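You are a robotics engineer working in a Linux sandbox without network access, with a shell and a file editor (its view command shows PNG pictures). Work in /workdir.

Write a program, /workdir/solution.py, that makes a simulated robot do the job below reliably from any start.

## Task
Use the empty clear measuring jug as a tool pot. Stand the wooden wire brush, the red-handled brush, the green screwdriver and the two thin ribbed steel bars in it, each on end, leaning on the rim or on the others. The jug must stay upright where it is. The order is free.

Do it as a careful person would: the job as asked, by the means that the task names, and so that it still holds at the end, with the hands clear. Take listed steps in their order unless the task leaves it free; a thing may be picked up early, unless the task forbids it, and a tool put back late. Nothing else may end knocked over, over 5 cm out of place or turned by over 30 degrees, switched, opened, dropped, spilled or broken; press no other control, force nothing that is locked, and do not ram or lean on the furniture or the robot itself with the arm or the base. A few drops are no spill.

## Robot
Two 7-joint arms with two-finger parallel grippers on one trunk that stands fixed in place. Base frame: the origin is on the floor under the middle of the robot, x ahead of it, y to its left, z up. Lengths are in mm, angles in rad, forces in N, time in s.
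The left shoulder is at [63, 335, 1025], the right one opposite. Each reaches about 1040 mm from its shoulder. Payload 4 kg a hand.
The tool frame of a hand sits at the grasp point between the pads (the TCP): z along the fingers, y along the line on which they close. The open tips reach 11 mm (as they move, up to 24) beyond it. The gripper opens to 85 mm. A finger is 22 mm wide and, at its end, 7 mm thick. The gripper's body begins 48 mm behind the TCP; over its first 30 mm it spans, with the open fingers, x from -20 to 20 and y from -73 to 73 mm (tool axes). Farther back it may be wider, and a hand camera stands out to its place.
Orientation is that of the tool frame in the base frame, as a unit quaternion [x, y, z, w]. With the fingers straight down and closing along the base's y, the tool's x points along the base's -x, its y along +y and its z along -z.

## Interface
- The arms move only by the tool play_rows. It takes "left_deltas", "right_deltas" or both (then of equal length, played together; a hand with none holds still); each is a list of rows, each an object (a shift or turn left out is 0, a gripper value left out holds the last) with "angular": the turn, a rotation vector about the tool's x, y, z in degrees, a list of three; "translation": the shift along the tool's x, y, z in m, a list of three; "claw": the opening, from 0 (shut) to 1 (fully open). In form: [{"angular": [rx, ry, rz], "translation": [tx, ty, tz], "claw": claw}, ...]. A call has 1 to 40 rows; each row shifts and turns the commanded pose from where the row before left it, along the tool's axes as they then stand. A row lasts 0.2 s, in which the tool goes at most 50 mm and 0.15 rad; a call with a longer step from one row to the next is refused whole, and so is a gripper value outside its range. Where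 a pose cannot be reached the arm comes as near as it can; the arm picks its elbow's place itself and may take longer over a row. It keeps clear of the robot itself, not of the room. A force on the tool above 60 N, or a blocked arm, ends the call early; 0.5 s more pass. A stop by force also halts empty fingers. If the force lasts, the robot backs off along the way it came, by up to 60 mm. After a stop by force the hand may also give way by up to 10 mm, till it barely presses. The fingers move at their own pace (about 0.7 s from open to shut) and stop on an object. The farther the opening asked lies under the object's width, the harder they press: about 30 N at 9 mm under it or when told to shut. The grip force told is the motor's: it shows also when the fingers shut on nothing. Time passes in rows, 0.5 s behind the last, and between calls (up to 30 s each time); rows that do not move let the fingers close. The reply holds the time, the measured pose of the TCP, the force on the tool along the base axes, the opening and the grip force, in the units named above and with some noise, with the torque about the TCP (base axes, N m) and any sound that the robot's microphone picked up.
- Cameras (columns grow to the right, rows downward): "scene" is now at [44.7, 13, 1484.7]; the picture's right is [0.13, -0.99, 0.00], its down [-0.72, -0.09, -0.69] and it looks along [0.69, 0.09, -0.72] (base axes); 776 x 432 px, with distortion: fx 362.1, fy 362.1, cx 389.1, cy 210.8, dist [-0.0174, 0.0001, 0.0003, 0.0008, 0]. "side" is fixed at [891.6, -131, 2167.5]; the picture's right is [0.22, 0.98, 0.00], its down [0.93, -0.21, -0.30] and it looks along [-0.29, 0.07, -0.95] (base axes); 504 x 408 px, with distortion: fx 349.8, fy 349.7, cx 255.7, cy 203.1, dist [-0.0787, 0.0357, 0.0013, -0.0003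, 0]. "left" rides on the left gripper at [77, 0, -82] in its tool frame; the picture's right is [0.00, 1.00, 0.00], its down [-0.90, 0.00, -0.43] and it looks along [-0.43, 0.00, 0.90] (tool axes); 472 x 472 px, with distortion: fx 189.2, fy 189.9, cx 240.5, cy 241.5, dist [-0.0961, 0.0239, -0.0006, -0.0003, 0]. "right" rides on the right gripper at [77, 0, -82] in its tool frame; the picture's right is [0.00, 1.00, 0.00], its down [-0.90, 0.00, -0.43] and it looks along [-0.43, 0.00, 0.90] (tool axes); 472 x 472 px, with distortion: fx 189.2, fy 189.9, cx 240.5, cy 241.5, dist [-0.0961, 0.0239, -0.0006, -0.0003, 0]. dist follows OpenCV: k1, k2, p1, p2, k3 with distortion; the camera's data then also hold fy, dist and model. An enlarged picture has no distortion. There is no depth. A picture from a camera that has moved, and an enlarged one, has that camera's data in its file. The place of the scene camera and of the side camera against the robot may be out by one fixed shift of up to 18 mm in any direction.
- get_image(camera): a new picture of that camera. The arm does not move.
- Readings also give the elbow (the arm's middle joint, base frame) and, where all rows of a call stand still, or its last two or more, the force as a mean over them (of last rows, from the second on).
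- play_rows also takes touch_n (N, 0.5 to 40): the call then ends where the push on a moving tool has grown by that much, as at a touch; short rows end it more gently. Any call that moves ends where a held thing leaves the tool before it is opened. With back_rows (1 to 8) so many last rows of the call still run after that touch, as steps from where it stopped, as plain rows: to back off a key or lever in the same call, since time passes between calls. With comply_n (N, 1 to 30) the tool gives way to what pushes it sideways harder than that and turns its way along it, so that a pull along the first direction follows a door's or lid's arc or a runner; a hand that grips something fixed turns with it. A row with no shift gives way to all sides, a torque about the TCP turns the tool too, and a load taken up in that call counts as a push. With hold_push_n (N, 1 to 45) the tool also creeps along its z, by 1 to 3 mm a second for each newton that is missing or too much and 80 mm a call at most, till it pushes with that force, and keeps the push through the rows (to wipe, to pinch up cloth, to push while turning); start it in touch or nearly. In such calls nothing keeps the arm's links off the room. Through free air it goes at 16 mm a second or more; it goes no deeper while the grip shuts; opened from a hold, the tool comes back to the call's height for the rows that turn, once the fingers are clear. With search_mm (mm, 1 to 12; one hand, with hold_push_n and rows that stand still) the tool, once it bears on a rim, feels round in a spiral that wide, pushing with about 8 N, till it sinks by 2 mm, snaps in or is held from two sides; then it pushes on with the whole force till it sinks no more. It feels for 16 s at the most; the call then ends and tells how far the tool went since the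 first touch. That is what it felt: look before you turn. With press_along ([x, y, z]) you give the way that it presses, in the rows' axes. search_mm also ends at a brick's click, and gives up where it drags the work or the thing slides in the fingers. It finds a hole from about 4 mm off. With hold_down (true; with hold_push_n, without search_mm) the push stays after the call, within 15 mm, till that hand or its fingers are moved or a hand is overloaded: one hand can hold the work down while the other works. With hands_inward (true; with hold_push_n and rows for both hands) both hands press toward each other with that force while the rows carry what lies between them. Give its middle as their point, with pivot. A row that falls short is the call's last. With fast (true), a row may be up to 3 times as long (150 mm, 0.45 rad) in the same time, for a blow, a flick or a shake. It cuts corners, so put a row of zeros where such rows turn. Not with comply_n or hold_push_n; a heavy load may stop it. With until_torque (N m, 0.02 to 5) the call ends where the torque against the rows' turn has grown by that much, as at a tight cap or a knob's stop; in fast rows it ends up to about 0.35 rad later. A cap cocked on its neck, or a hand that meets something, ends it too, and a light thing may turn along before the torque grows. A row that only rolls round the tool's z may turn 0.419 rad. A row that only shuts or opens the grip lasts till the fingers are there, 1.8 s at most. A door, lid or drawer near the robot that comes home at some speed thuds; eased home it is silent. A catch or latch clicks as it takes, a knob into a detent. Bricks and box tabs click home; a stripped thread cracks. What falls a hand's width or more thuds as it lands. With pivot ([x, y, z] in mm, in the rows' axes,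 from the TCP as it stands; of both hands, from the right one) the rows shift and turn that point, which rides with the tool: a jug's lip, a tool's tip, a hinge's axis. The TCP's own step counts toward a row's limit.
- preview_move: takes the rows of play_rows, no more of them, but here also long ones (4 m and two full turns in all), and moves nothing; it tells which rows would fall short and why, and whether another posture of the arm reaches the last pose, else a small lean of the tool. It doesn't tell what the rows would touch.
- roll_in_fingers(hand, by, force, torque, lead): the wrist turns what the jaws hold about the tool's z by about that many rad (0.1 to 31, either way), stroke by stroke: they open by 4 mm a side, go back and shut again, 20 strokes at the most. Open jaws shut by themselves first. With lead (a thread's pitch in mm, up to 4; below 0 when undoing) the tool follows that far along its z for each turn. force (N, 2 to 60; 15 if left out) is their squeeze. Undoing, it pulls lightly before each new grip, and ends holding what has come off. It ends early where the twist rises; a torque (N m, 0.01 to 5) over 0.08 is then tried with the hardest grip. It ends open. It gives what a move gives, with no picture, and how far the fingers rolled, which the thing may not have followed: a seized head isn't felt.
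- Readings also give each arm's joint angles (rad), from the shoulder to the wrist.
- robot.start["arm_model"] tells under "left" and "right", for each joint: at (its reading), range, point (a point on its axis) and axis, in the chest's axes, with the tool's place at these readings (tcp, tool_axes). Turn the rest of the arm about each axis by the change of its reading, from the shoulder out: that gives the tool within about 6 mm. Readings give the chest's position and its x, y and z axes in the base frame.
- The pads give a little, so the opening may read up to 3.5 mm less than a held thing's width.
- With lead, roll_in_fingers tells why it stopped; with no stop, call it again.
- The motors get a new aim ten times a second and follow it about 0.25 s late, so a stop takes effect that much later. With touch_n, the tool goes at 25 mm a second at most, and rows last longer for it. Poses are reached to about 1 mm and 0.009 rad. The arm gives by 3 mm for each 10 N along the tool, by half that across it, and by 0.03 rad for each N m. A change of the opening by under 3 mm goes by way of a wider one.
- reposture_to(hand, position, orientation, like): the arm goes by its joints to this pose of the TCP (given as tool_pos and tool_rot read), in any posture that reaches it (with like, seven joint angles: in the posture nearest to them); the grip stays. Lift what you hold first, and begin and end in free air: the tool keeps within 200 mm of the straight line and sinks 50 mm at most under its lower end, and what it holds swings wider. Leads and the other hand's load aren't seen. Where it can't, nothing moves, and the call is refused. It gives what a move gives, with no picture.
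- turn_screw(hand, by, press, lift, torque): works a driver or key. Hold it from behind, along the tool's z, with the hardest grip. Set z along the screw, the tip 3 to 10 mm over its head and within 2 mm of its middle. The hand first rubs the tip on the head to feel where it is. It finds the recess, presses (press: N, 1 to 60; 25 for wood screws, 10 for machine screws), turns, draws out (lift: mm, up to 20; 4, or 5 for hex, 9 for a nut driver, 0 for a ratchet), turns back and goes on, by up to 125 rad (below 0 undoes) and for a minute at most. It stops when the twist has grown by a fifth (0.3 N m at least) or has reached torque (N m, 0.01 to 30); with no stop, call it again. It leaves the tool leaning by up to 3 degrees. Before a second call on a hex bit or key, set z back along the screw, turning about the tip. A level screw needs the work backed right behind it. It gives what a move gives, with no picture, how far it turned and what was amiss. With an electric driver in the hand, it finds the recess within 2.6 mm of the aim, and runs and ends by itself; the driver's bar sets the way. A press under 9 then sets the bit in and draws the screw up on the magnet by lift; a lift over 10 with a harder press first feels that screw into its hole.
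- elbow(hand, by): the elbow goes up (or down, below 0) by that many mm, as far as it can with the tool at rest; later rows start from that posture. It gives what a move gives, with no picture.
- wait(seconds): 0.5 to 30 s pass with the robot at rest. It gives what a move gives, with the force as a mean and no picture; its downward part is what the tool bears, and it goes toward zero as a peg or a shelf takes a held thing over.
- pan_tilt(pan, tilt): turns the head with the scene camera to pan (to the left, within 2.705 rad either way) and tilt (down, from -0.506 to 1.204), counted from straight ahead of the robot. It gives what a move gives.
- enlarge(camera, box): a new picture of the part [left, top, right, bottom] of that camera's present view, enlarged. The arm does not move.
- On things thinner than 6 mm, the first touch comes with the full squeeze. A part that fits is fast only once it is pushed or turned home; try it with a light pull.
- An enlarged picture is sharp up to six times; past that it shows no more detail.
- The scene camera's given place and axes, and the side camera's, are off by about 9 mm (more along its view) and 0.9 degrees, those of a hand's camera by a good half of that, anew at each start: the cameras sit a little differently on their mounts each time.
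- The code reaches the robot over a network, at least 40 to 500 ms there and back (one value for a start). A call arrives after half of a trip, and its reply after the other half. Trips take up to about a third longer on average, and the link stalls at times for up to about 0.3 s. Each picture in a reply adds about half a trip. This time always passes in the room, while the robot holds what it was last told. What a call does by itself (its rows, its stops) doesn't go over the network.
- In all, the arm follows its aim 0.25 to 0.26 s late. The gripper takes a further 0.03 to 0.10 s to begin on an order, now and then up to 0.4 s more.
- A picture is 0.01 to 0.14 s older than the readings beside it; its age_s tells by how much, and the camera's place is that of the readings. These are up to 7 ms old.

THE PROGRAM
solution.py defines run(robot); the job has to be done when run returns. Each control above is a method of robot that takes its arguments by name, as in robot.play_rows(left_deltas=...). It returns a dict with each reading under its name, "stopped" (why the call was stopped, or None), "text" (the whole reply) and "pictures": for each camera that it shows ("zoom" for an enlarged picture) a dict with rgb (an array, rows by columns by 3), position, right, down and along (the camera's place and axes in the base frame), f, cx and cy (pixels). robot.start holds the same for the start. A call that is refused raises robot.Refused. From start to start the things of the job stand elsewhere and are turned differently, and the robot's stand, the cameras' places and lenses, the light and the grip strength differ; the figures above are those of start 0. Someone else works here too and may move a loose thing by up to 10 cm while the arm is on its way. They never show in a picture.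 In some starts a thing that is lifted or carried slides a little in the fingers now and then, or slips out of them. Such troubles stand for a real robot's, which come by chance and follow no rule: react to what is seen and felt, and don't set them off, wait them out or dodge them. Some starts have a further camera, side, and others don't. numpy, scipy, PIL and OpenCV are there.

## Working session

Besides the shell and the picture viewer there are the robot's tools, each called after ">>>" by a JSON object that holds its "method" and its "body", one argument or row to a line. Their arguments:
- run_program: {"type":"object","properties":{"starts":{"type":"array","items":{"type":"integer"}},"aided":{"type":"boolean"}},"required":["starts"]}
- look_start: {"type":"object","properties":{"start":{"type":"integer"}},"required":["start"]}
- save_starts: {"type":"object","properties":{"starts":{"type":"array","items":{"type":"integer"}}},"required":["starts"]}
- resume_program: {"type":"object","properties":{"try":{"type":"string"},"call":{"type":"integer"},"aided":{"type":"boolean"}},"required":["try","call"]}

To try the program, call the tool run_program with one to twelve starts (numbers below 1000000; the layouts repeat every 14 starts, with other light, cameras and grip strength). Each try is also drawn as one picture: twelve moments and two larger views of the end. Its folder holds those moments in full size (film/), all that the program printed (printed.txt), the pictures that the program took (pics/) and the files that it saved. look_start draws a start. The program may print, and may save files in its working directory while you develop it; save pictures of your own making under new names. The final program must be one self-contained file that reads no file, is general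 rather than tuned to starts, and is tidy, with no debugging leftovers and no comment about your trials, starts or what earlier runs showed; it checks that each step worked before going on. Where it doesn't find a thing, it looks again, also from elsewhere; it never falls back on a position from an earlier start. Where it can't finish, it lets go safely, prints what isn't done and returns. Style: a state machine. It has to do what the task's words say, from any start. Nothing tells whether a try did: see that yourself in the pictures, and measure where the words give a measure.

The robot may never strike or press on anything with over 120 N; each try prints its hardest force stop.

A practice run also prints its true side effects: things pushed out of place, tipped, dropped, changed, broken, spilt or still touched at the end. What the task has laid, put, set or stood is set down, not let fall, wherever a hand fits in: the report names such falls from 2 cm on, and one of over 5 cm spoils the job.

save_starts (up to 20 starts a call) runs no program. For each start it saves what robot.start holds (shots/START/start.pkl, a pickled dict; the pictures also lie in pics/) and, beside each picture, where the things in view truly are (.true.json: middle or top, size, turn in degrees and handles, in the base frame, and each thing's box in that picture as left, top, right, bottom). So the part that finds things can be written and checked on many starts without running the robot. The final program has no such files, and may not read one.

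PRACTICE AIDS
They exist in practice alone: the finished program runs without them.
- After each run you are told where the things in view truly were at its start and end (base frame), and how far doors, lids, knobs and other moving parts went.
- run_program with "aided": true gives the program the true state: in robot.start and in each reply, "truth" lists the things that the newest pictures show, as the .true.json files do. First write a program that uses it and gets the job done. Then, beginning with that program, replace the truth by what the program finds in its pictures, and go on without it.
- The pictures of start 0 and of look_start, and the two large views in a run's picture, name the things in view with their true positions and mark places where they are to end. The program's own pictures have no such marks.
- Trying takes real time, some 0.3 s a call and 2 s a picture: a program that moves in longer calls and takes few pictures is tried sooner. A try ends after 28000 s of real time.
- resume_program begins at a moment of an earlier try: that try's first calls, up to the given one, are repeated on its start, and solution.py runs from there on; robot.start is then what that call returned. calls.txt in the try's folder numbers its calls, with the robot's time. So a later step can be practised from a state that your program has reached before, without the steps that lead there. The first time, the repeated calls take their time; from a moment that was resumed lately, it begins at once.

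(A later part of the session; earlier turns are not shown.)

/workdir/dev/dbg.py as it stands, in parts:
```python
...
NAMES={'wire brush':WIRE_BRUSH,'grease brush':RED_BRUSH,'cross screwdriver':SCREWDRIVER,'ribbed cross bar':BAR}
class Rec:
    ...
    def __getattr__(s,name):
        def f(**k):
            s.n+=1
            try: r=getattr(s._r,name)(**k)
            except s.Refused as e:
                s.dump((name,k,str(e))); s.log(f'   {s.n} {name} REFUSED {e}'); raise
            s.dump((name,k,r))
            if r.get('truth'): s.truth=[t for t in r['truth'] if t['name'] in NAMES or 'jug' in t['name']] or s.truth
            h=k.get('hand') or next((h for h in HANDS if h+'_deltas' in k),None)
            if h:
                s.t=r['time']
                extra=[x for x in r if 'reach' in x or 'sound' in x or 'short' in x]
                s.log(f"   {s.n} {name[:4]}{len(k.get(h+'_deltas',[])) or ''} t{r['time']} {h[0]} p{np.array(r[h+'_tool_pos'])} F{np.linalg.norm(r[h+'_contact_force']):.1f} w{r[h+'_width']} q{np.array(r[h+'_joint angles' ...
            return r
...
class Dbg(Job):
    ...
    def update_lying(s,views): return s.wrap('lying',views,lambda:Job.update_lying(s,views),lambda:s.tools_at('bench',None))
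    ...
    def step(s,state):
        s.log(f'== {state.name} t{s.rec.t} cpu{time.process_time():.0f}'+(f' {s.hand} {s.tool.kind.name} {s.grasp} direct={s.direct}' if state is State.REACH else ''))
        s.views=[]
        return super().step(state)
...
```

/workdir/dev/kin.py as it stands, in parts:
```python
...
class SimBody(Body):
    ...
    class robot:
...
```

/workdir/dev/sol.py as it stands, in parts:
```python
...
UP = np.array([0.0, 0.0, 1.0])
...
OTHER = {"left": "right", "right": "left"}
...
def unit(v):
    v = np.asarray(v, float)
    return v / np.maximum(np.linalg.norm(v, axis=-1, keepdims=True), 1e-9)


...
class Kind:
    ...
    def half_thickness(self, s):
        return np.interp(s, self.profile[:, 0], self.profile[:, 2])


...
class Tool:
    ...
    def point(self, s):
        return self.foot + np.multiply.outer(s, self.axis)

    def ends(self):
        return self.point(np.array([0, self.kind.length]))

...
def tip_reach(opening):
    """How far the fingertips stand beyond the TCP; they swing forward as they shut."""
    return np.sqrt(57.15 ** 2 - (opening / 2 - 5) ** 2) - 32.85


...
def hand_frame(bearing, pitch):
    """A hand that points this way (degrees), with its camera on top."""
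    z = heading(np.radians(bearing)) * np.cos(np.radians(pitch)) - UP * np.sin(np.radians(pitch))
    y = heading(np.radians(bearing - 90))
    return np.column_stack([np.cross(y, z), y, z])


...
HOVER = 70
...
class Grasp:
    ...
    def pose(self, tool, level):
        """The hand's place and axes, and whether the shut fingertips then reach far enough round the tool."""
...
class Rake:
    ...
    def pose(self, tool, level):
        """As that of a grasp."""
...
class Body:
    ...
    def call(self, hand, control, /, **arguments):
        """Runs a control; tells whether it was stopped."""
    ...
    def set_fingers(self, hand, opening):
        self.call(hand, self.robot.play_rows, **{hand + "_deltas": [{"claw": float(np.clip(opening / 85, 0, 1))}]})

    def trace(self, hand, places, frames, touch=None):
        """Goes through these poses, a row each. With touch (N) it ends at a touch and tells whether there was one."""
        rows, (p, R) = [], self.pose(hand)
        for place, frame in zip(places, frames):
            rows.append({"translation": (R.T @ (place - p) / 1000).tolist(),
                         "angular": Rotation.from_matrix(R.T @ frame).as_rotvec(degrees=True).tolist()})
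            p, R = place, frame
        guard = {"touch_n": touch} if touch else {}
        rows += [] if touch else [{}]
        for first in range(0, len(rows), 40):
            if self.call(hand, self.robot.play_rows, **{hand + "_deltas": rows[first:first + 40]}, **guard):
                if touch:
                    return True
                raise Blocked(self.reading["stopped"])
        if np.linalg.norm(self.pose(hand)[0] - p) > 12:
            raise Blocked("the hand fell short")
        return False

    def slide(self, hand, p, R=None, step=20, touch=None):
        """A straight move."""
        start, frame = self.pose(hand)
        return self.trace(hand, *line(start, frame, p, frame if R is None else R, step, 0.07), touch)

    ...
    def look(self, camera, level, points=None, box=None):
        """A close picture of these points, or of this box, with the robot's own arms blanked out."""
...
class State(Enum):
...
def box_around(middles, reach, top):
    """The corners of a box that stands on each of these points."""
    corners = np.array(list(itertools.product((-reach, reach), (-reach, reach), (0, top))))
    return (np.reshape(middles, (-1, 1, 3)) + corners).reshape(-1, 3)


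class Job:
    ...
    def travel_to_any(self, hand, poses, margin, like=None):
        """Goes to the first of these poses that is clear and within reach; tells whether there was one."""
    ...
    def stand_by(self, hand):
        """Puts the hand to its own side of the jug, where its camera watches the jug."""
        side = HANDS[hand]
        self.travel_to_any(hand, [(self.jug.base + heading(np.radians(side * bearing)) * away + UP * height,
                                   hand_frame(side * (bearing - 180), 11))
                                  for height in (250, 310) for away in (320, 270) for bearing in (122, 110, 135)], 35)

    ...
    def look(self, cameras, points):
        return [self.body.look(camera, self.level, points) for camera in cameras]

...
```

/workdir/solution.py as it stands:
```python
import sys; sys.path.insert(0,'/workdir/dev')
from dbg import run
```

```bash
cd /workdir/dev; cat > exp_drag.py <<'EOF'
from dbg import *
class Exp(Dbg):
    def run(s):
        st=State.SURVEY
        while st is not State.CHOOSE: st=s.step(st)
        b=s.body
        for tool,(sp,pitch,skew,F) in [(s.tools[0],(170,45,30,5)),(s.tools[0],(30,45,-20,5)),(s.tools[1],(30,35,0,5)),(s.tools[1],(145,60,40,5)),(s.tools[2],(230,45,0,5)),(s.tools[2],(30,45,30,5)),(s.tools[3],(None,35,0,5)),(s.tools[3],(None,60,35,3)),(s.tools[4],(None,45,-30,10)),(s.tools[4],(None,80,0,5))]:
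          try:
            if tool.place!='bench': continue
            if sp is None: sp=30 if tool.axis[0]>0 else 220
            s.tool=tool; s.hand=h='left' if tool.point(sp)[1]>0 else 'right'; s.stand_by(OTHER[h]); b.set_fingers(h,3)
            R=hand_frame(skew,pitch); spot=tool.point(sp)+UP*tool.kind.half_thickness(sp); p=spot-R[:,2]*tip_reach(0)+R[:,0]*11*np.sign(R[2,0])*(pitch<85)
            if not s.travel_to_any(h,[(p+UP*HOVER,R)],5): print('skip',tool.kind.name); continue
            s.update_lying(s.look((h,'scene'),box_around(tool.ends(),110,0)))
            tr=lambda:min((x for x in s.rec.truth if NAMES.get(x['name']) is tool.kind),key=lambda x:np.linalg.norm(tool.point(tool.kind.length/2)-x['centre']))
            t0=tr(); spot=tool.point(sp)+UP*tool.kind.half_thickness(sp); p=spot-R[:,2]*tip_reach(0)+R[:,0]*11*np.sign(R[2,0])*(pitch<85)
            b.slide(h,p+UP*HOVER,R); b.slide(h,p+UP*12,R,step=6); b.slide(h,p-UP*20,R,step=1.2,touch=2.5); z=b.pose(h)[0][2]-p[2]
            way=unit(tool.axis*(1,1,0)); way=way*(1 if (tool.point(125)+way*50)[0]<tool.point(125)[0] else -1)
            if min(tool.ends()[:,0])<s.bench.front+70: way=-way
            R=b.pose(h)[1]; p0=b.pose(h)[0]
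            b.call(h,b.robot.play_rows,**{h+'_deltas':[{}]*2+[{'translation':(R.T@way*.004).tolist()}]*12},hold_push_n=F,press_along=(-R[2]).tolist())
            f=np.array(b.reading[h+'_contact_force']); d=b.pose(h)[0]-p0
            b.slide(h,b.pose(h)[0]+UP*HOVER,step=10); s.update_lying(s.look((h,'scene'),box_around(tool.ends(),110,0))); t1=tr()
            print(tool.kind.name[:5],sp,pitch,skew,F,f'dz{z:.1f} hand{d} F{f} tool{np.subtract(t1["centre"],t0["centre"])} yaw{t1["yaw"]-t0["yaw"]:.0f}')
          except Blocked as e: print('blocked',e)
def run(robot):
    j=Exp(robot)
    try: j.run()
    except Exception: print(traceback.format_exc()[-700:])
EOF
printf "import sys; sys.path.insert(0,'/workdir/dev')\nfrom exp_drag import run\n" > ../solution.py
```

```text
(no output)
```

>>> {"method": "run_program", "body": {
  "starts": [7],
  "aided": true
}}

```text
start 7: the program ran to its end; ended at 325 s after 152 calls; force stops 0; side effects: none; picture: runs/025_start7/film.png
truly, at the start (base frame, mm): wire brush middle [722.0, -362.0, 920.0], turned 166.0 degrees; measuring jug middle [694.0, 84.0, 972.0], turned 95.0 degrees; grease brush middle [651.0, 369.0, 908.0], turned 77.0 degrees; cross screwdriver middle [869.0, 280.0, 915.0], turned 52.0 degrees; ribbed cross bar middle [672.0, -232.0, 904.0], turned 10.0 degrees; ribbed cross bar middle [641.0, -107.0, 904.0], turned 14.0 degrees
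truly, at the end (base frame, mm): wire brush middle [722.0, -360.0, 920.0], turned 165.0 degrees; measuring jug middle [681.0, 56.0, 972.0], turned 103.0 degrees; grease brush middle [655.0, 369.0, 908.0], turned 77.0 degrees; cross screwdriver middle [836.0, 235.0, 915.0], turned 45.0 degrees; ribbed cross bar middle [729.0, -221.0, 904.0], turned 11.0 degrees; ribbed cross bar middle [727.0, -86.0, 904.0], turned 14.0 degrees; spattered gas nozzle middle [898.0, -190.0, 1022.0], turned 0.0 degrees; bending pin middle [898.0, 20.0, 965.0], turned 0.0 degrees; bending pin middle [898.0, 120.0, 965.0], turned 0.0 degrees; rebar offcut middle [785.0, 510.0, 912.0], turned -93.0 degrees; right workbench drawer middle [745.0, -454.0, 778.0], slid to 0.0 (shut 0.0, open 415.0); rebar offcut middle [807.0, 510.0, 912.0], turned -91.0 degrees; offcut tin middle [818.0, 510.0, 925.0], turned -90.0 degrees; vice jaw middle [558.0, 710.0, 970.0], slid to -0.0 (shut 0.0, open 80.0); rebar offcut middle [829.0, 510.0, 912.0], turned -89.0 degrees; vice screw bar middle [483.0, 710.0, 946.0], turned to -0.0 degrees (shut 0.0, open 200.0)
truly, parts that move: left workbench drawer slides from 0 (shut) to 415 (open) mm: 0 at the start, 0 to 0 on the way, 0 at the end; vice jaw slides from 0 (shut) to 80 (open) mm: -0 at the start, -0 to -0 on the way, -0 at the end; vice screw bar turns from 0 (shut) to 200 (open) degrees: -0 at the start, -0 to -0 on the way, -0 at the end; right workbench drawer slides from 0 (shut) to 415 (open) mm: 0 at the start, 0 to 0 on the way, 0 at the end; parts scale tare button slides from 0 (shut) to 2 (open) mm: -0 at the start, -0 to -0 on the way, -0 at the end; bench grinder switch turns from -7 (shut) to 7 (open) degrees: -7 at the start, -7 to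 -7 on the way, -7 at the end; bench grinder wheels turns from 0 (shut) to 180 (open) degrees: 0 at the start, 0 to 0 on the way, 0 at the end
green 170 45 30 5 dz-4.1 hand[-29.1 -36.8  -4.1] F[0.3 1.2 2.4] tool[ -4. -18.   0.] yaw-8
green 30 45 -20 5 dz-3.3 hand[-32.8 -30.6   0. ] F[2.4 1.  4.6] tool[-29. -27.   0.] yaw1
red-h 30 35 0 5 dz-4.8 hand[-10.  -45.9  -0.2] F[0.3 0.8 3.6] tool[ -9. -46.   0.] yaw0
red-h 145 60 40 5 dz-3.8 hand[13.1 46.6 -0.4] F[-1.6 -0.9  7.1] tool[13. 46.  0.] yaw0
wire  230 45 0 5 dz-4.9 hand[ 47.1 -12.8  -0.1] F[-0.5 -1.1  6.3] tool[ 46. -10.   0.] yaw-1
wire  30 45 30 5 dz-20.5 hand[-44.5  12.7  -3.8] F[ 2.4 -0.4  4.8] tool[-46.  12.   0.] yaw0
steel 220 35 0 5 dz-2.7 hand[47.8  8.8 -0.3] F[-1.   0.5  3.8] tool[47.  9.  0.] yaw0
steel 220 60 35 3 dz-3.6 hand[46.6  8.6  0.5] F[0.2 0.1 1.5] tool[10.  2.  0.] yaw1
steel 30 45 -30 10 dz-3.7 hand[46.2 12.9 -0.5] F[-1.1 -0.3  9.6] tool[45. 12.  0.] yaw0
blocked stopped in row 3 (right hand): the held thing left the tool; the commanded pose is now the measured one
```

```bash
cd /workdir; ls; cat solution.py; ls dev dev/src; wc -l dev/src/*.py; cat /tmp/sol_wrap.py
```

```text
dev
pics
runs
shots
solution.py
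start0
import sys; sys.path.insert(0,'/workdir/dev')
from exp_drag import run
dev:
__pycache__
build.py
dbg.py
ed.py
endv.py
exp_drag.py
exp_rake.py
exp_rows.py
geo1.py
geo2.py
kin.py
klib.py
maps
mk_maps.py
ov.py
pv.py
rp.py
sheet.py
slip.py
slipv.py
sol.py
sol011.py
sol016.py
sol018.py
sol022.py
sol023.py
src
summ.py
t_arr.py
t_cal.py
t_col.py
t_det.py
t_end.py
t_flip.py
t_flip2.py
t_g.py
t_grip.py
t_h.py
t_ik.py
t_look.py
t_ly.py
t_map.py
t_multi.sh
t_ov.py
t_plan.py
t_rake.py
t_ref.py
t_ref2.py
t_replay.py
t_st.py
t_stand.py
t_why.py
t_wire.py
tidy1.py
tool_overview.py
viewlog.py
viewmany.py

dev/src:
00_head.py
10_view.py
20_tools.py
30_jug.py
35_bench.py
40_arm.py
50_plan.py
60_body.py
70_job.py
   69 dev/src/00_head.py
  169 dev/src/10_view.py
  230 dev/src/20_tools.py
  120 dev/src/30_jug.py
   63 dev/src/35_bench.py
  144 dev/src/40_arm.py
  385 dev/src/50_plan.py
  143 dev/src/60_body.py
  510 dev/src/70_job.py
 1833 total
import sys; sys.path.insert(0,'/workdir/dev')
from dbg import run
```

```bash
cd /workdir/dev; cat src/50_plan.py
```

```text
# ---------------------------------------------------------------- planning

HOVER = 70
FULL_CROWN = WIRE_BRUSH.length + 6


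@dataclass
class Room:
    """What a moving hand has to keep clear of. Until the bench is mapped, all of it counts as cluttered.

    crown is the height that the jug and the tools in it may reach.
    """
    level: float
    bench: Bench
    jug: Jug
    tools: list
    other_arm: tuple
    crown: float

    def clearance(self, points):
        """Signed distance to everything but the bench's top."""
        gaps = [points[..., 0] + np.maximum(np.abs(points[..., 1]) - 150, 0) - 200]
        gaps.append(self.bench.clearance(points) if self.bench else points[..., 2] - self.level - 255)
        if self.jug:
            gaps.append(self.jug.clearance(points, solid=True))
        gaps += [tool.clearance(points) for tool in self.tools]
        for a, b, radius in self.other_arm:
            share = np.clip((points - a) @ (b - a) / np.sum((b - a) ** 2), 0, 1)
            gaps.append(np.linalg.norm(points - a - share[..., None] * (b - a), axis=-1) - radius)
        return np.minimum.reduce(gaps)

    def gaps(self, centres, radii):
        return np.minimum(self.clearance(centres), centres[..., 2] - self.level) - radii

    def berth(self, points):
        """Signed distance to all the space that tools in the jug could lean into."""
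        d = points - self.jug.base
        spread = np.clip(62 + 0.8 * (d[..., 2] - Jug.HEIGHT), 50, 125)
        return corner_distance(np.hypot(d[..., 0], d[..., 1]) - spread, d[..., 2] - self.crown)

    def margins(self, centres, radii):
        """On a new last axis: the gaps to what there is, and to where the tools in the jug could be."""
        gaps = self.gaps(centres, radii)
        return np.stack([gaps, self.berth(centres) - radii + 15 if self.crown > Jug.HEIGHT else gaps], -1)

    def tightness(self, hand, p, R):
        """A cost for bringing the hand down to these poses at the bench; 100 or more where it isn't clear."""
        centres = place_points(hand[:, :3], np.array([p + UP * lift for lift in (0, HOVER / 2, HOVER)]), R)
        gaps = [self.clearance(centres)] + [tool.clearance(centres) - 15 for tool in self.tools if tool.place == "jug"]
        gap, berth = ((part - hand[:, 3]).min((0, -1)) for part in (np.min(gaps, axis=0), self.berth(centres)))
        return np.maximum(16 - gap, 0) / 3 + np.maximum(5 - berth, 0) / 5 + 100 * (gap < 3)

    def slack(self, centres, radii):
        """By how much a way (steps by balls) keeps more than a safe margin, which may be less near its ends."""
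        least, wanted = self.margins(centres, radii).min(1), 20
        for end in (0, -1):
            away = np.linalg.norm(centres - centres[end], axis=-1).mean(1, keepdims=True)
            wanted = np.minimum(wanted, least[end] - 3 + 0.1 * away)
        return (least - wanted).min()


def line(start, frame, p, R, step, angle):
    """Places and axes along a straight move, apart by no more than the step and the angle."""
    spin = Rotation.from_matrix(frame.T @ R).as_rotvec()
    count = int(max(np.linalg.norm(p - start) / step, np.linalg.norm(spin) / angle)) + 1
    shares = np.arange(1, count + 1)[:, None] / count
    return start + shares * (p - start), frame @ turn(shares * spin)


def plan_glide(arm, room, start, goal, now, posture, balls):
    """Places and axes on a clear way, straight or up, across and down, that ends near the posture; or None."""
    (here, frame), (p, R) = start, goal
    tops = max(here[2], p[2]) + np.array([1, 50, 110])
    for via in [[]] + [[(np.append(here[:2], top), frame), (np.append(p[:2], top), R)] for top in tops]:
        corners = [start, *via, goal]
        places, frames = map(np.concatenate, zip(*(line(*a, *b, 25, 0.09) for a, b in itertools.pairwise(corners))))
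        q = arm.track(now, places, frames)
        if len(q) > len(places) and np.abs(q[-1] - posture).max() < 0.8 and np.abs(q[:, 5]).min() > 0.35:
            centres, radii = arm.balls(q, balls)
            if room.slack(centres[:, :-6], radii[:-6]) >= 0:
                return places, frames
    return None


def plan_route(arm, room, start, goals, balls, load=None):
    """Postures that lead clear of everything to one of the goals, or None.

    load is a point in the hand's axes that is best kept low and over the bench.
    """
    along = np.linspace(0, 4, 33)[1:-1]
    blend = np.maximum(1 - np.abs(along[:, None] - np.arange(5)), 0)

    def knots(rows):
        return np.hstack([np.tile(start, (len(rows), 1)), rows, np.tile(goal, (len(rows), 1))]).reshape(-1, 5, 7)

    def swept(q):
        centres, radii = arm.balls(q, balls)
        return centres[:, :-6], radii[:-6]

    def costs(rows):
        path = knots(rows)
        q = (blend @ path).reshape(-1, 7)
        centres, radii = swept(q)
        pace = np.linalg.norm(np.gradient(centres[:, 0].reshape(len(rows), -1, 3), axis=1), axis=-1).reshape(-1, 1)
        nearness = np.linalg.norm(np.maximum(35 - room.margins(centres, radii), 0), axis=1)
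        parts = [nearness * np.sqrt(pace / 20 + 0.1), 0.4 * pace, np.diff(path, axis=1) * [40, 40, 60, 40, 25, 25, 20],
                 300 * np.maximum(np.maximum(arm.low + 0.12 - path, path - arm.high + 0.12), 0)]
        if start[5] * goal[5] > 0:
            parts.append(300 * np.maximum(0.45 - path[..., 5] * np.sign(goal[5]), 0))
        if load is not None:
            point = place_points(load[None], *arm.forward(q)[:2])[:, 0]
            parts += [0.15 * np.maximum(room.bench.front + 110 - point[:, 0], 0), 0.015 * (point[:, 2] - room.level)]
        return np.hstack([part.reshape(len(rows), -1) for part in parts])

    def slopes(row):
        values = costs(np.vstack([row, row + 0.01 * np.eye(len(row))]))
        return (values[1:] - values[0]).T / 0.01

    best, most, rng = None, -10, np.random.default_rng(5)
    for goal, (lift, scatter) in itertools.product(goals, [(0.1, 0), (0.45, 0)] + [(0.3, 0.4)] * 4):
        guess = np.linspace(start, goal, 5)[1:-1] - lift * (np.arange(7) == 1) + scatter * rng.normal(size=7)
        fit = least_squares(lambda row: costs(row[None])[0], guess.ravel(), slopes, max_nfev=14, ftol=0.01, x_scale=0.3)
        path = np.clip(knots(fit.x[None])[0], arm.low + 0.02, arm.high - 0.02)
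        slack = room.slack(*swept(np.linspace(path[:-1], path[1:], 20, axis=1).reshape(-1, 7)))
        if slack > most:
            best, most = path[1:], slack
        if most >= -3 * (scatter > 0):
            break
    return best


@dataclass
class Grasp:
    """How a lying tool is gripped.

    s: where along the tool. slant, roll: the hand's angles to it in degrees. flip: -1 puts the camera at the foot.
    spare: how much wider than the tool the fingers open.
    """
    s: float
    slant: float
    roll: float
    flip: int
    spare: float

    def width(self, tool):
        return 2 * tool.kind.half_width(self.s)

    def opening(self, tool):
        return min(self.width(tool) + self.spare, 84)

    def pose(self, tool, level):
        """The hand's place and axes, and whether the shut fingertips then reach far enough round the tool."""
        down = turn(tool.axis * np.radians(self.roll)) @ unit(tool.axis * tool.axis[2] - UP)
        sin, cos = np.sin(np.radians(self.slant)), np.cos(np.radians(self.slant))
        x, z = self.flip * (sin * tool.axis + cos * down), sin * down - cos * tool.axis
        R = np.column_stack([x, np.cross(z, x), z])
        spot, resting = tool.point(self.s), level + tool.kind.half_thickness(self.s)
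        spot[2] = resting if spot[2] < resting + 4 else spot[2]
        p = spot - z * tip_reach(self.width(tool))
        lowest = min(lowest_tip(p, R, opening) for opening in (self.width(tool), self.opening(tool)))
        depth = min((lowest - level - 1) / -z[2], 18)
        return p + z * depth, R, depth + 5 * abs(cos / sin) > max(tool.kind.half_thickness(self.s) / 2 - 5, -1.5)

    def hold(self, tool, p, R):
        return Hold(tool, R.T @ (tool.foot - p), R.T @ tool.axis, self.width(tool))


def lowest_tip(p, R, opening):
    return p[2] + R[2, 2] * tip_reach(opening) - 11 * abs(R[2, 0]) - (opening / 2 + 7) * abs(R[2, 1])


def spares(kind):
    """How much wider than the tool the fingers may open, with a cost; widest where bristles may stick out."""
    return zip((52, 30, 18) if kind.bristles else (30, 18), (0, 2, 4))


def standing_grasps(kind):
    """Grasps from which the tool can be stood up, each with a cost."""
    rolls = [0, kind.roll / 2, -kind.roll / 2, kind.roll, -kind.roll] if kind.roll else [0]
    return [(i + 1.5 * j + abs(roll) / 5 + tight, Grasp(s, slant, roll, 1, spare))
            for i, s in enumerate(kind.holds) for j, slant in enumerate(kind.slants)
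            for roll in rolls for spare, tight in spares(kind)]


def carrying_grasps(kind):
    """Grasps that are good enough to lay the tool elsewhere, each with a cost: best upright at the balance point."""
    slants, steep = (90, 79, 101, 67, 113, 55, 125, 45, 135, 36, 144, 28, 152), 6 if kind is BAR else 12
    rolls, askew = ((0, 10, -10, 18, -18, 26, -26), 5) if kind.roll else ((0, 7, -7, 14, -14, 21, -21), 3)
    spots = [s for s in kind.balance + 22.5 * np.arange(-7, 6) if 10 < s < kind.length - 10]
    return [(abs(s - kind.balance) / 12 + abs(slant - 90) / steep + abs(roll) / askew + tight
             + max(abs(s - kind.balance) - (90 if kind is BAR else 45), 0) / 5 + max(abs(slant - 90) - 45, 0) / 2,
             Grasp(s, slant, roll, flip, spare))
            for s in spots for slant in slants for roll in rolls for flip in (1, -1) for spare, tight in spares(kind)]


def usable_grasps(tool, grasps, arm, room, now):
    """Yields (cost, grasp, postures over it) for the grasps that are clear and within reach, the best first."""
    ranked = []
    for cost, grasp in grasps:
        p, R, bites = grasp.pose(tool, room.level)
        if bites and arm.within_reach(p + UP * HOVER, R):
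            hand = hand_balls(grasp.opening(tool))
            height = (place_points(hand[12:, :3], p, R)[:, 2] - hand[12:, 3]).min() - room.level
            cost += room.tightness(hand, p, R) + max(16 - height, 0) / 3
            if height > 4 and cost < 100:
                ranked.append((cost, grasp, p, R))
    for cost, grasp, p, R in sorted(ranked, key=lambda row: row[0])[:25]:
        postures = arm.postures([(p + UP * HOVER, R), (p, R)], now)
        if postures:
            yield cost, grasp, postures


@dataclass
class Rake:
    """Not a grasp: the open fingertips go down behind the tool at s and draw it to one side (1 or -1) by the stroke."""
    s: float
    side: int
    pitch: float
    stroke: float

    def opening(self, _):
        return 55

    def way(self, tool):
        return self.side * unit(np.cross(UP, tool.axis))

    def pose(self, tool, level):
        """As that of a grasp."""
        way, opening = self.way(tool), self.opening(tool)
        R, hand = hand_frame(np.degrees(np.arctan2(-way[1], -way[0])), self.pitch), hand_balls(opening)
        p = tool.point(self.s) - R[:, 2] * tip_reach(opening)
        p[2] += max(level + 1, tool.point(self.s)[2] - tool.kind.half_thickness(self.s) - 6) - lowest_tip(p, R, opening)
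        while (tool.clearance(place_points(hand[:, :3], p, R)) - hand[:, 3]).min() < 8:
            p -= 2 * way
        return p, R, True


def rakes(tool, arm, room):
    """Rakes that draw the tool nearer to the arm or into the open without meeting anything, each with a cost."""
    (centres, radii), found = tool.balls(), []

    def awkwardness(shift):
        far = np.linalg.norm(tool.point(tool.kind.balance) + shift - arm.points[1])
        near_jug = np.linalg.norm(centres + shift - room.jug.base, axis=1).min()
        free = np.mean(room.clearance(centres + shift) - radii)
        return max(far - 640, 0) + max(170 - near_jug, 0) + max(45 - free, 0)

    pitches, strokes = (85, 70, 57, 46, 37, 30), (35, 70, 110)
    for off, side, pitch, stroke in itertools.product(range(-90, 61, 30), (1, -1), pitches, strokes):
        rake = Rake(tool.kind.balance + off, side, pitch, stroke)
        shifts = np.outer(np.arange(stroke, 15, -20), rake.way(tool))
        swept, gain = centres + shifts[:, None], awkwardness(0) - awkwardness(shifts[0])
        if gain > 20 and (room.clearance(swept) - radii).min() > 6 and Grid.at(room.bench.inset, swept).min() > 25:
            p, R, _ = rake.pose(tool, room.level)
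            tight = room.tightness(hand_balls(rake.opening(tool)), p + shifts, R).max()
            found.append((abs(off) / 10 + (90 - pitch) / 15 - gain / 25 + tight, rake))
    return found


def release_opening(hold):
    return min(hold.opening + 14, 85)


@dataclass
class Stand:
    """The hand's pose with the tool standing in the jug, the rise from there to above all, the postures up there."""
    p: np.ndarray
    R: np.ndarray
    rise: np.ndarray
    postures: list
    cost: float


def stand_poses(hold, room, rows):
    """The hand's places, axes and rises that stand the held tool on the jug's floor.

    A row holds: the bearing of the tool's lean, its foot's place along and across that bearing, its gap to the rim,
    the hand's bearing, and how far the way in is slanted from the plumb line (0) to the tool's axis (1).
    """
    jug, outward, facing, tool = room.jug, heading(rows[:, 0]), heading(rows[:, 4]), hold.balls()
    tool = tool[(tool[:, :3] - hold.foot) @ hold.axis > 90]
    feet = jug.base + UP * (jug.FLOOR + 1) + outward * rows[:, 1:2] + np.cross(UP, outward) * rows[:, 2:3]
    ahead = unit(UP - hold.axis * hold.axis[2])
    in_hand = np.array([hold.axis, ahead, np.cross(hold.axis, ahead)])
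    at_rim = np.full(len(rows), 30.0)
    for _ in range(4):
        axes = unit(jug.base + UP * jug.HEIGHT + outward * at_rim[:, None] - feet)
        ahead = unit(facing - axes * dot(axes, facing)[:, None])
        R = np.stack([axes, ahead, np.cross(axes, ahead)], -1) @ in_hand
        p = feet - R @ hold.foot
        gaps = jug.clearance(place_points(tool[:, :3], p, R), solid=False) - tool[:, 3]
        at_rim += gaps.min(1) - np.maximum(rows[:, 3], 3)
    return p, R, (room.crown + 20) * (UP + np.clip(rows[:, 5:], 0, 1) * (axes / axes[:, 2:] - UP))


def plan_stand(hold, side, arm, room, now, failed=(), like=None):
    """How to stand the held tool in the jug, by preference all but leaning on the rim; None if there is no way.

    The tool gets there in a straight line from above, and the open hand leaves backward.
    failed holds pairs of places of the hand and the foot where it stuck; like is an orientation to stay close to.
    """
    jug, kind, rng = room.jug, hold.tool.kind, np.random.default_rng(3)
    tool, hand = hold.balls(), hand_balls(release_opening(hold))
    flat = kind.half_width(170) > 1.5 * kind.half_thickness(170)
    lowest = (tool[:, :3] - hold.foot) @ hold.axis < 25

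    def score(rows, lifts=(0, 18, 36, 56, 80, 108, 136, 165, 200), backs=(30, 70)):
        p, R, rise = stand_poses(hold, room, rows)
        outward, axes = heading(rows[:, 0]), R @ hold.axis
        lean = np.degrees(np.arcsin(dot(axes, outward)))
        bends = np.array([arm.bend(p + rise * share, R) for share in (0, 0.5, 1)] + [arm.bend(p - 70 * R[..., 2], R)])
        bearing, along, across, rim_gap, facing, slant = rows.T
        cost = (0.5 * np.maximum(14 - lean, 0) + 4 * np.abs(across) / np.maximum(45 - along, 10)
                + 0.3 * np.maximum(rim_gap - 3, 0) + 0.5 * np.abs(slant) + 2 * np.abs(facing * -side - 0.95)
                + 5 * flat * (1 - np.abs(dot(unit(R[..., 2] * (1, 1, 0)), outward)))
                + 10 * np.maximum(0.4 - bends.min(0), 0)
                + kind.lean[2] * (1 - np.cos(bearing - np.radians(kind.lean[0]))) + 0.08 * np.abs(along - kind.lean[1]))
        if like is not None:
            cost += 4 * Rotation.from_matrix(R @ like.T).magnitude()
        places = np.array([p + rise * lift / rise[:, 2:] for lift in lifts] + [p - R[..., 2] * back for back in backs])
        hand_gap = room.gaps(place_points(hand[:, :3], places, R), hand[:, 3]).min((0, 2))
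        points = place_points(tool[:, :3], places[:len(lifts)], R)
        walls = jug.clearance(points, solid=False) - tool[:, 3]
        wall_gap, foot_gap = walls.min((0, 2)), walls[-4:, :, lowest].min((0, 2))
        gaps = [other.clearance(points) for other in room.tools if other.place == "jug"]
        for spot, foot in failed:
            cost += 8 * ramp(np.linalg.norm(p - spot, axis=1), 40, 0)
            gaps.append(np.linalg.norm(points - foot, axis=-1) - 6)
        tool_gap = np.min([(gap - tool[:, 3]).min((0, 2)) for gap in gaps] + [np.full(len(rows), 99)], axis=0)
        cost += (np.maximum(28 - hand_gap, 0) ** 2 / 25 + np.maximum(12 - tool_gap, 0) ** 2 / 10
                 + np.maximum(13 - foot_gap, 0) ** 2 / 6)
        tight = (hand_gap < 5) | (tool_gap < -3) | (wall_gap < 1.5) | (foot_gap < 6)
        return -cost - 100 * (tight | (lean < 4) | (bends.max(0) > 1.85))

    rows = rng.uniform((-np.pi, -36, -14, -20, -0.7, -0.5), (np.pi, 38, 14, 25, 1.9, 1), (4000, 6))
    rows[:, 4], rows[:, 5] = -side * rows[:, 4], np.maximum(rows[:, 5], 0)
    rows = rows[np.argsort(-score(rows, (0,), ()))[:300]]
    rows, fits = rows[np.argsort(-score(rows))], []
    while len(rows) and len(fits) < 3:
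        fits.append(refine(score, rows[0], (0.2, 6, 4, 5, 0.2, 0.25), rounds=5, count=50))
        rows = rows[(np.cos(rows[:, 0] - rows[0, 0]) < 0.8) | (np.abs(rows[:, 4] - rows[0, 4]) > 0.5)]
    for row, value in sorted(fits, key=lambda fit: -fit[1]):
        p, R, rise = (part[0] for part in stand_poses(hold, room, row[None]))
        postures = arm.postures([(p + rise * share, R) for share in (1, 0.67, 0.33, 0)] + [(p - 70 * R[:, 2], R)], now)
        if postures and value > -100:
            return Stand(p, R, rise, postures, -value)
    return None


def plan_laying(hold, arm, room, now, takers):
    """The hand's pose that lays the tool on a free patch of bench, from which it can be taken to be stood up.

    takers holds, for each arm that could take it from there, that arm and a cost.
    Returns (place, axes, postures over it), or None.
    """
    kind, rng, count = hold.tool.kind, np.random.default_rng(4), 9000
    here, frame = (part[0] for part in arm.forward(now[None])[:2])
    axis = unit(heading(0) + UP * kind.slope)
    laid = Tool(kind, "bench", UP * (room.level + kind.rest[0]) - axis * kind.length / 2, axis)
    middles = rng.uniform((room.bench.front, here[1] - 500, 0), (room.bench.front + 450, here[1] + 500, 0), (count, 3))
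    turns = turn(np.outer(rng.uniform(-np.pi, np.pi, count), UP))
    points = place_points(laid.point(np.linspace(0, kind.length, 14)), middles, turns)
    free = np.minimum(room.clearance(points).min(1) - kind.profile[:, 1].max() - 16,
                      Grid.at(room.bench.inset, points).min(1) - 30)
    middles, turns, free = middles[free > 0], turns[free > 0], free[free > 0]

    def rate(arm, room, p, R, opening):
        """The hand's pose at each place, and a cost for its being there."""
        p, R, hand = middles + turns @ p, turns @ R, hand_balls(opening) + (0, 0, 0, 5)
        far = ~(arm.within_reach(p, R) & arm.within_reach(p + UP * (HOVER + 15), R))
        return p, R, room.tightness(hand, p, R) + 100 * far

    ahead, down = unit(UP - hold.axis * hold.axis[2]), unit(axis * axis[2] - UP)
    R = np.column_stack([axis, down, np.cross(axis, down)]) @ np.array([hold.axis, ahead, np.cross(hold.axis, ahead)])
    p, R, cost = rate(arm, room, laid.foot - R @ hold.foot, R, hold.opening + 18)
    grasp, alone = standing_grasps(kind)[0][1], replace(room, other_arm=(), crown=FULL_CROWN)
    again = [rate(taker, alone, *grasp.pose(way, room.level)[:2], grasp.opening(way))[2] + extra
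             for taker, extra in takers for way in laid.ways()]
    cost += (np.minimum(np.min(again, axis=0), 40) + np.linalg.norm(p - here, axis=1) / 150
             + Rotation.from_matrix(R @ frame.T).magnitude() / 2 + np.maximum(40 - free, 0) / 8)
    options = [(cost[i] + np.linalg.norm(postures[0] - now) / 2, p[i], R[i], postures) for i in np.argsort(cost)[:12]
               if cost[i] < 100 and (postures := arm.postures([(p[i] + UP * HOVER, R[i]), (p[i], R[i])], now))]
    return min(options, key=lambda option: option[0])[1:] if options else None
```

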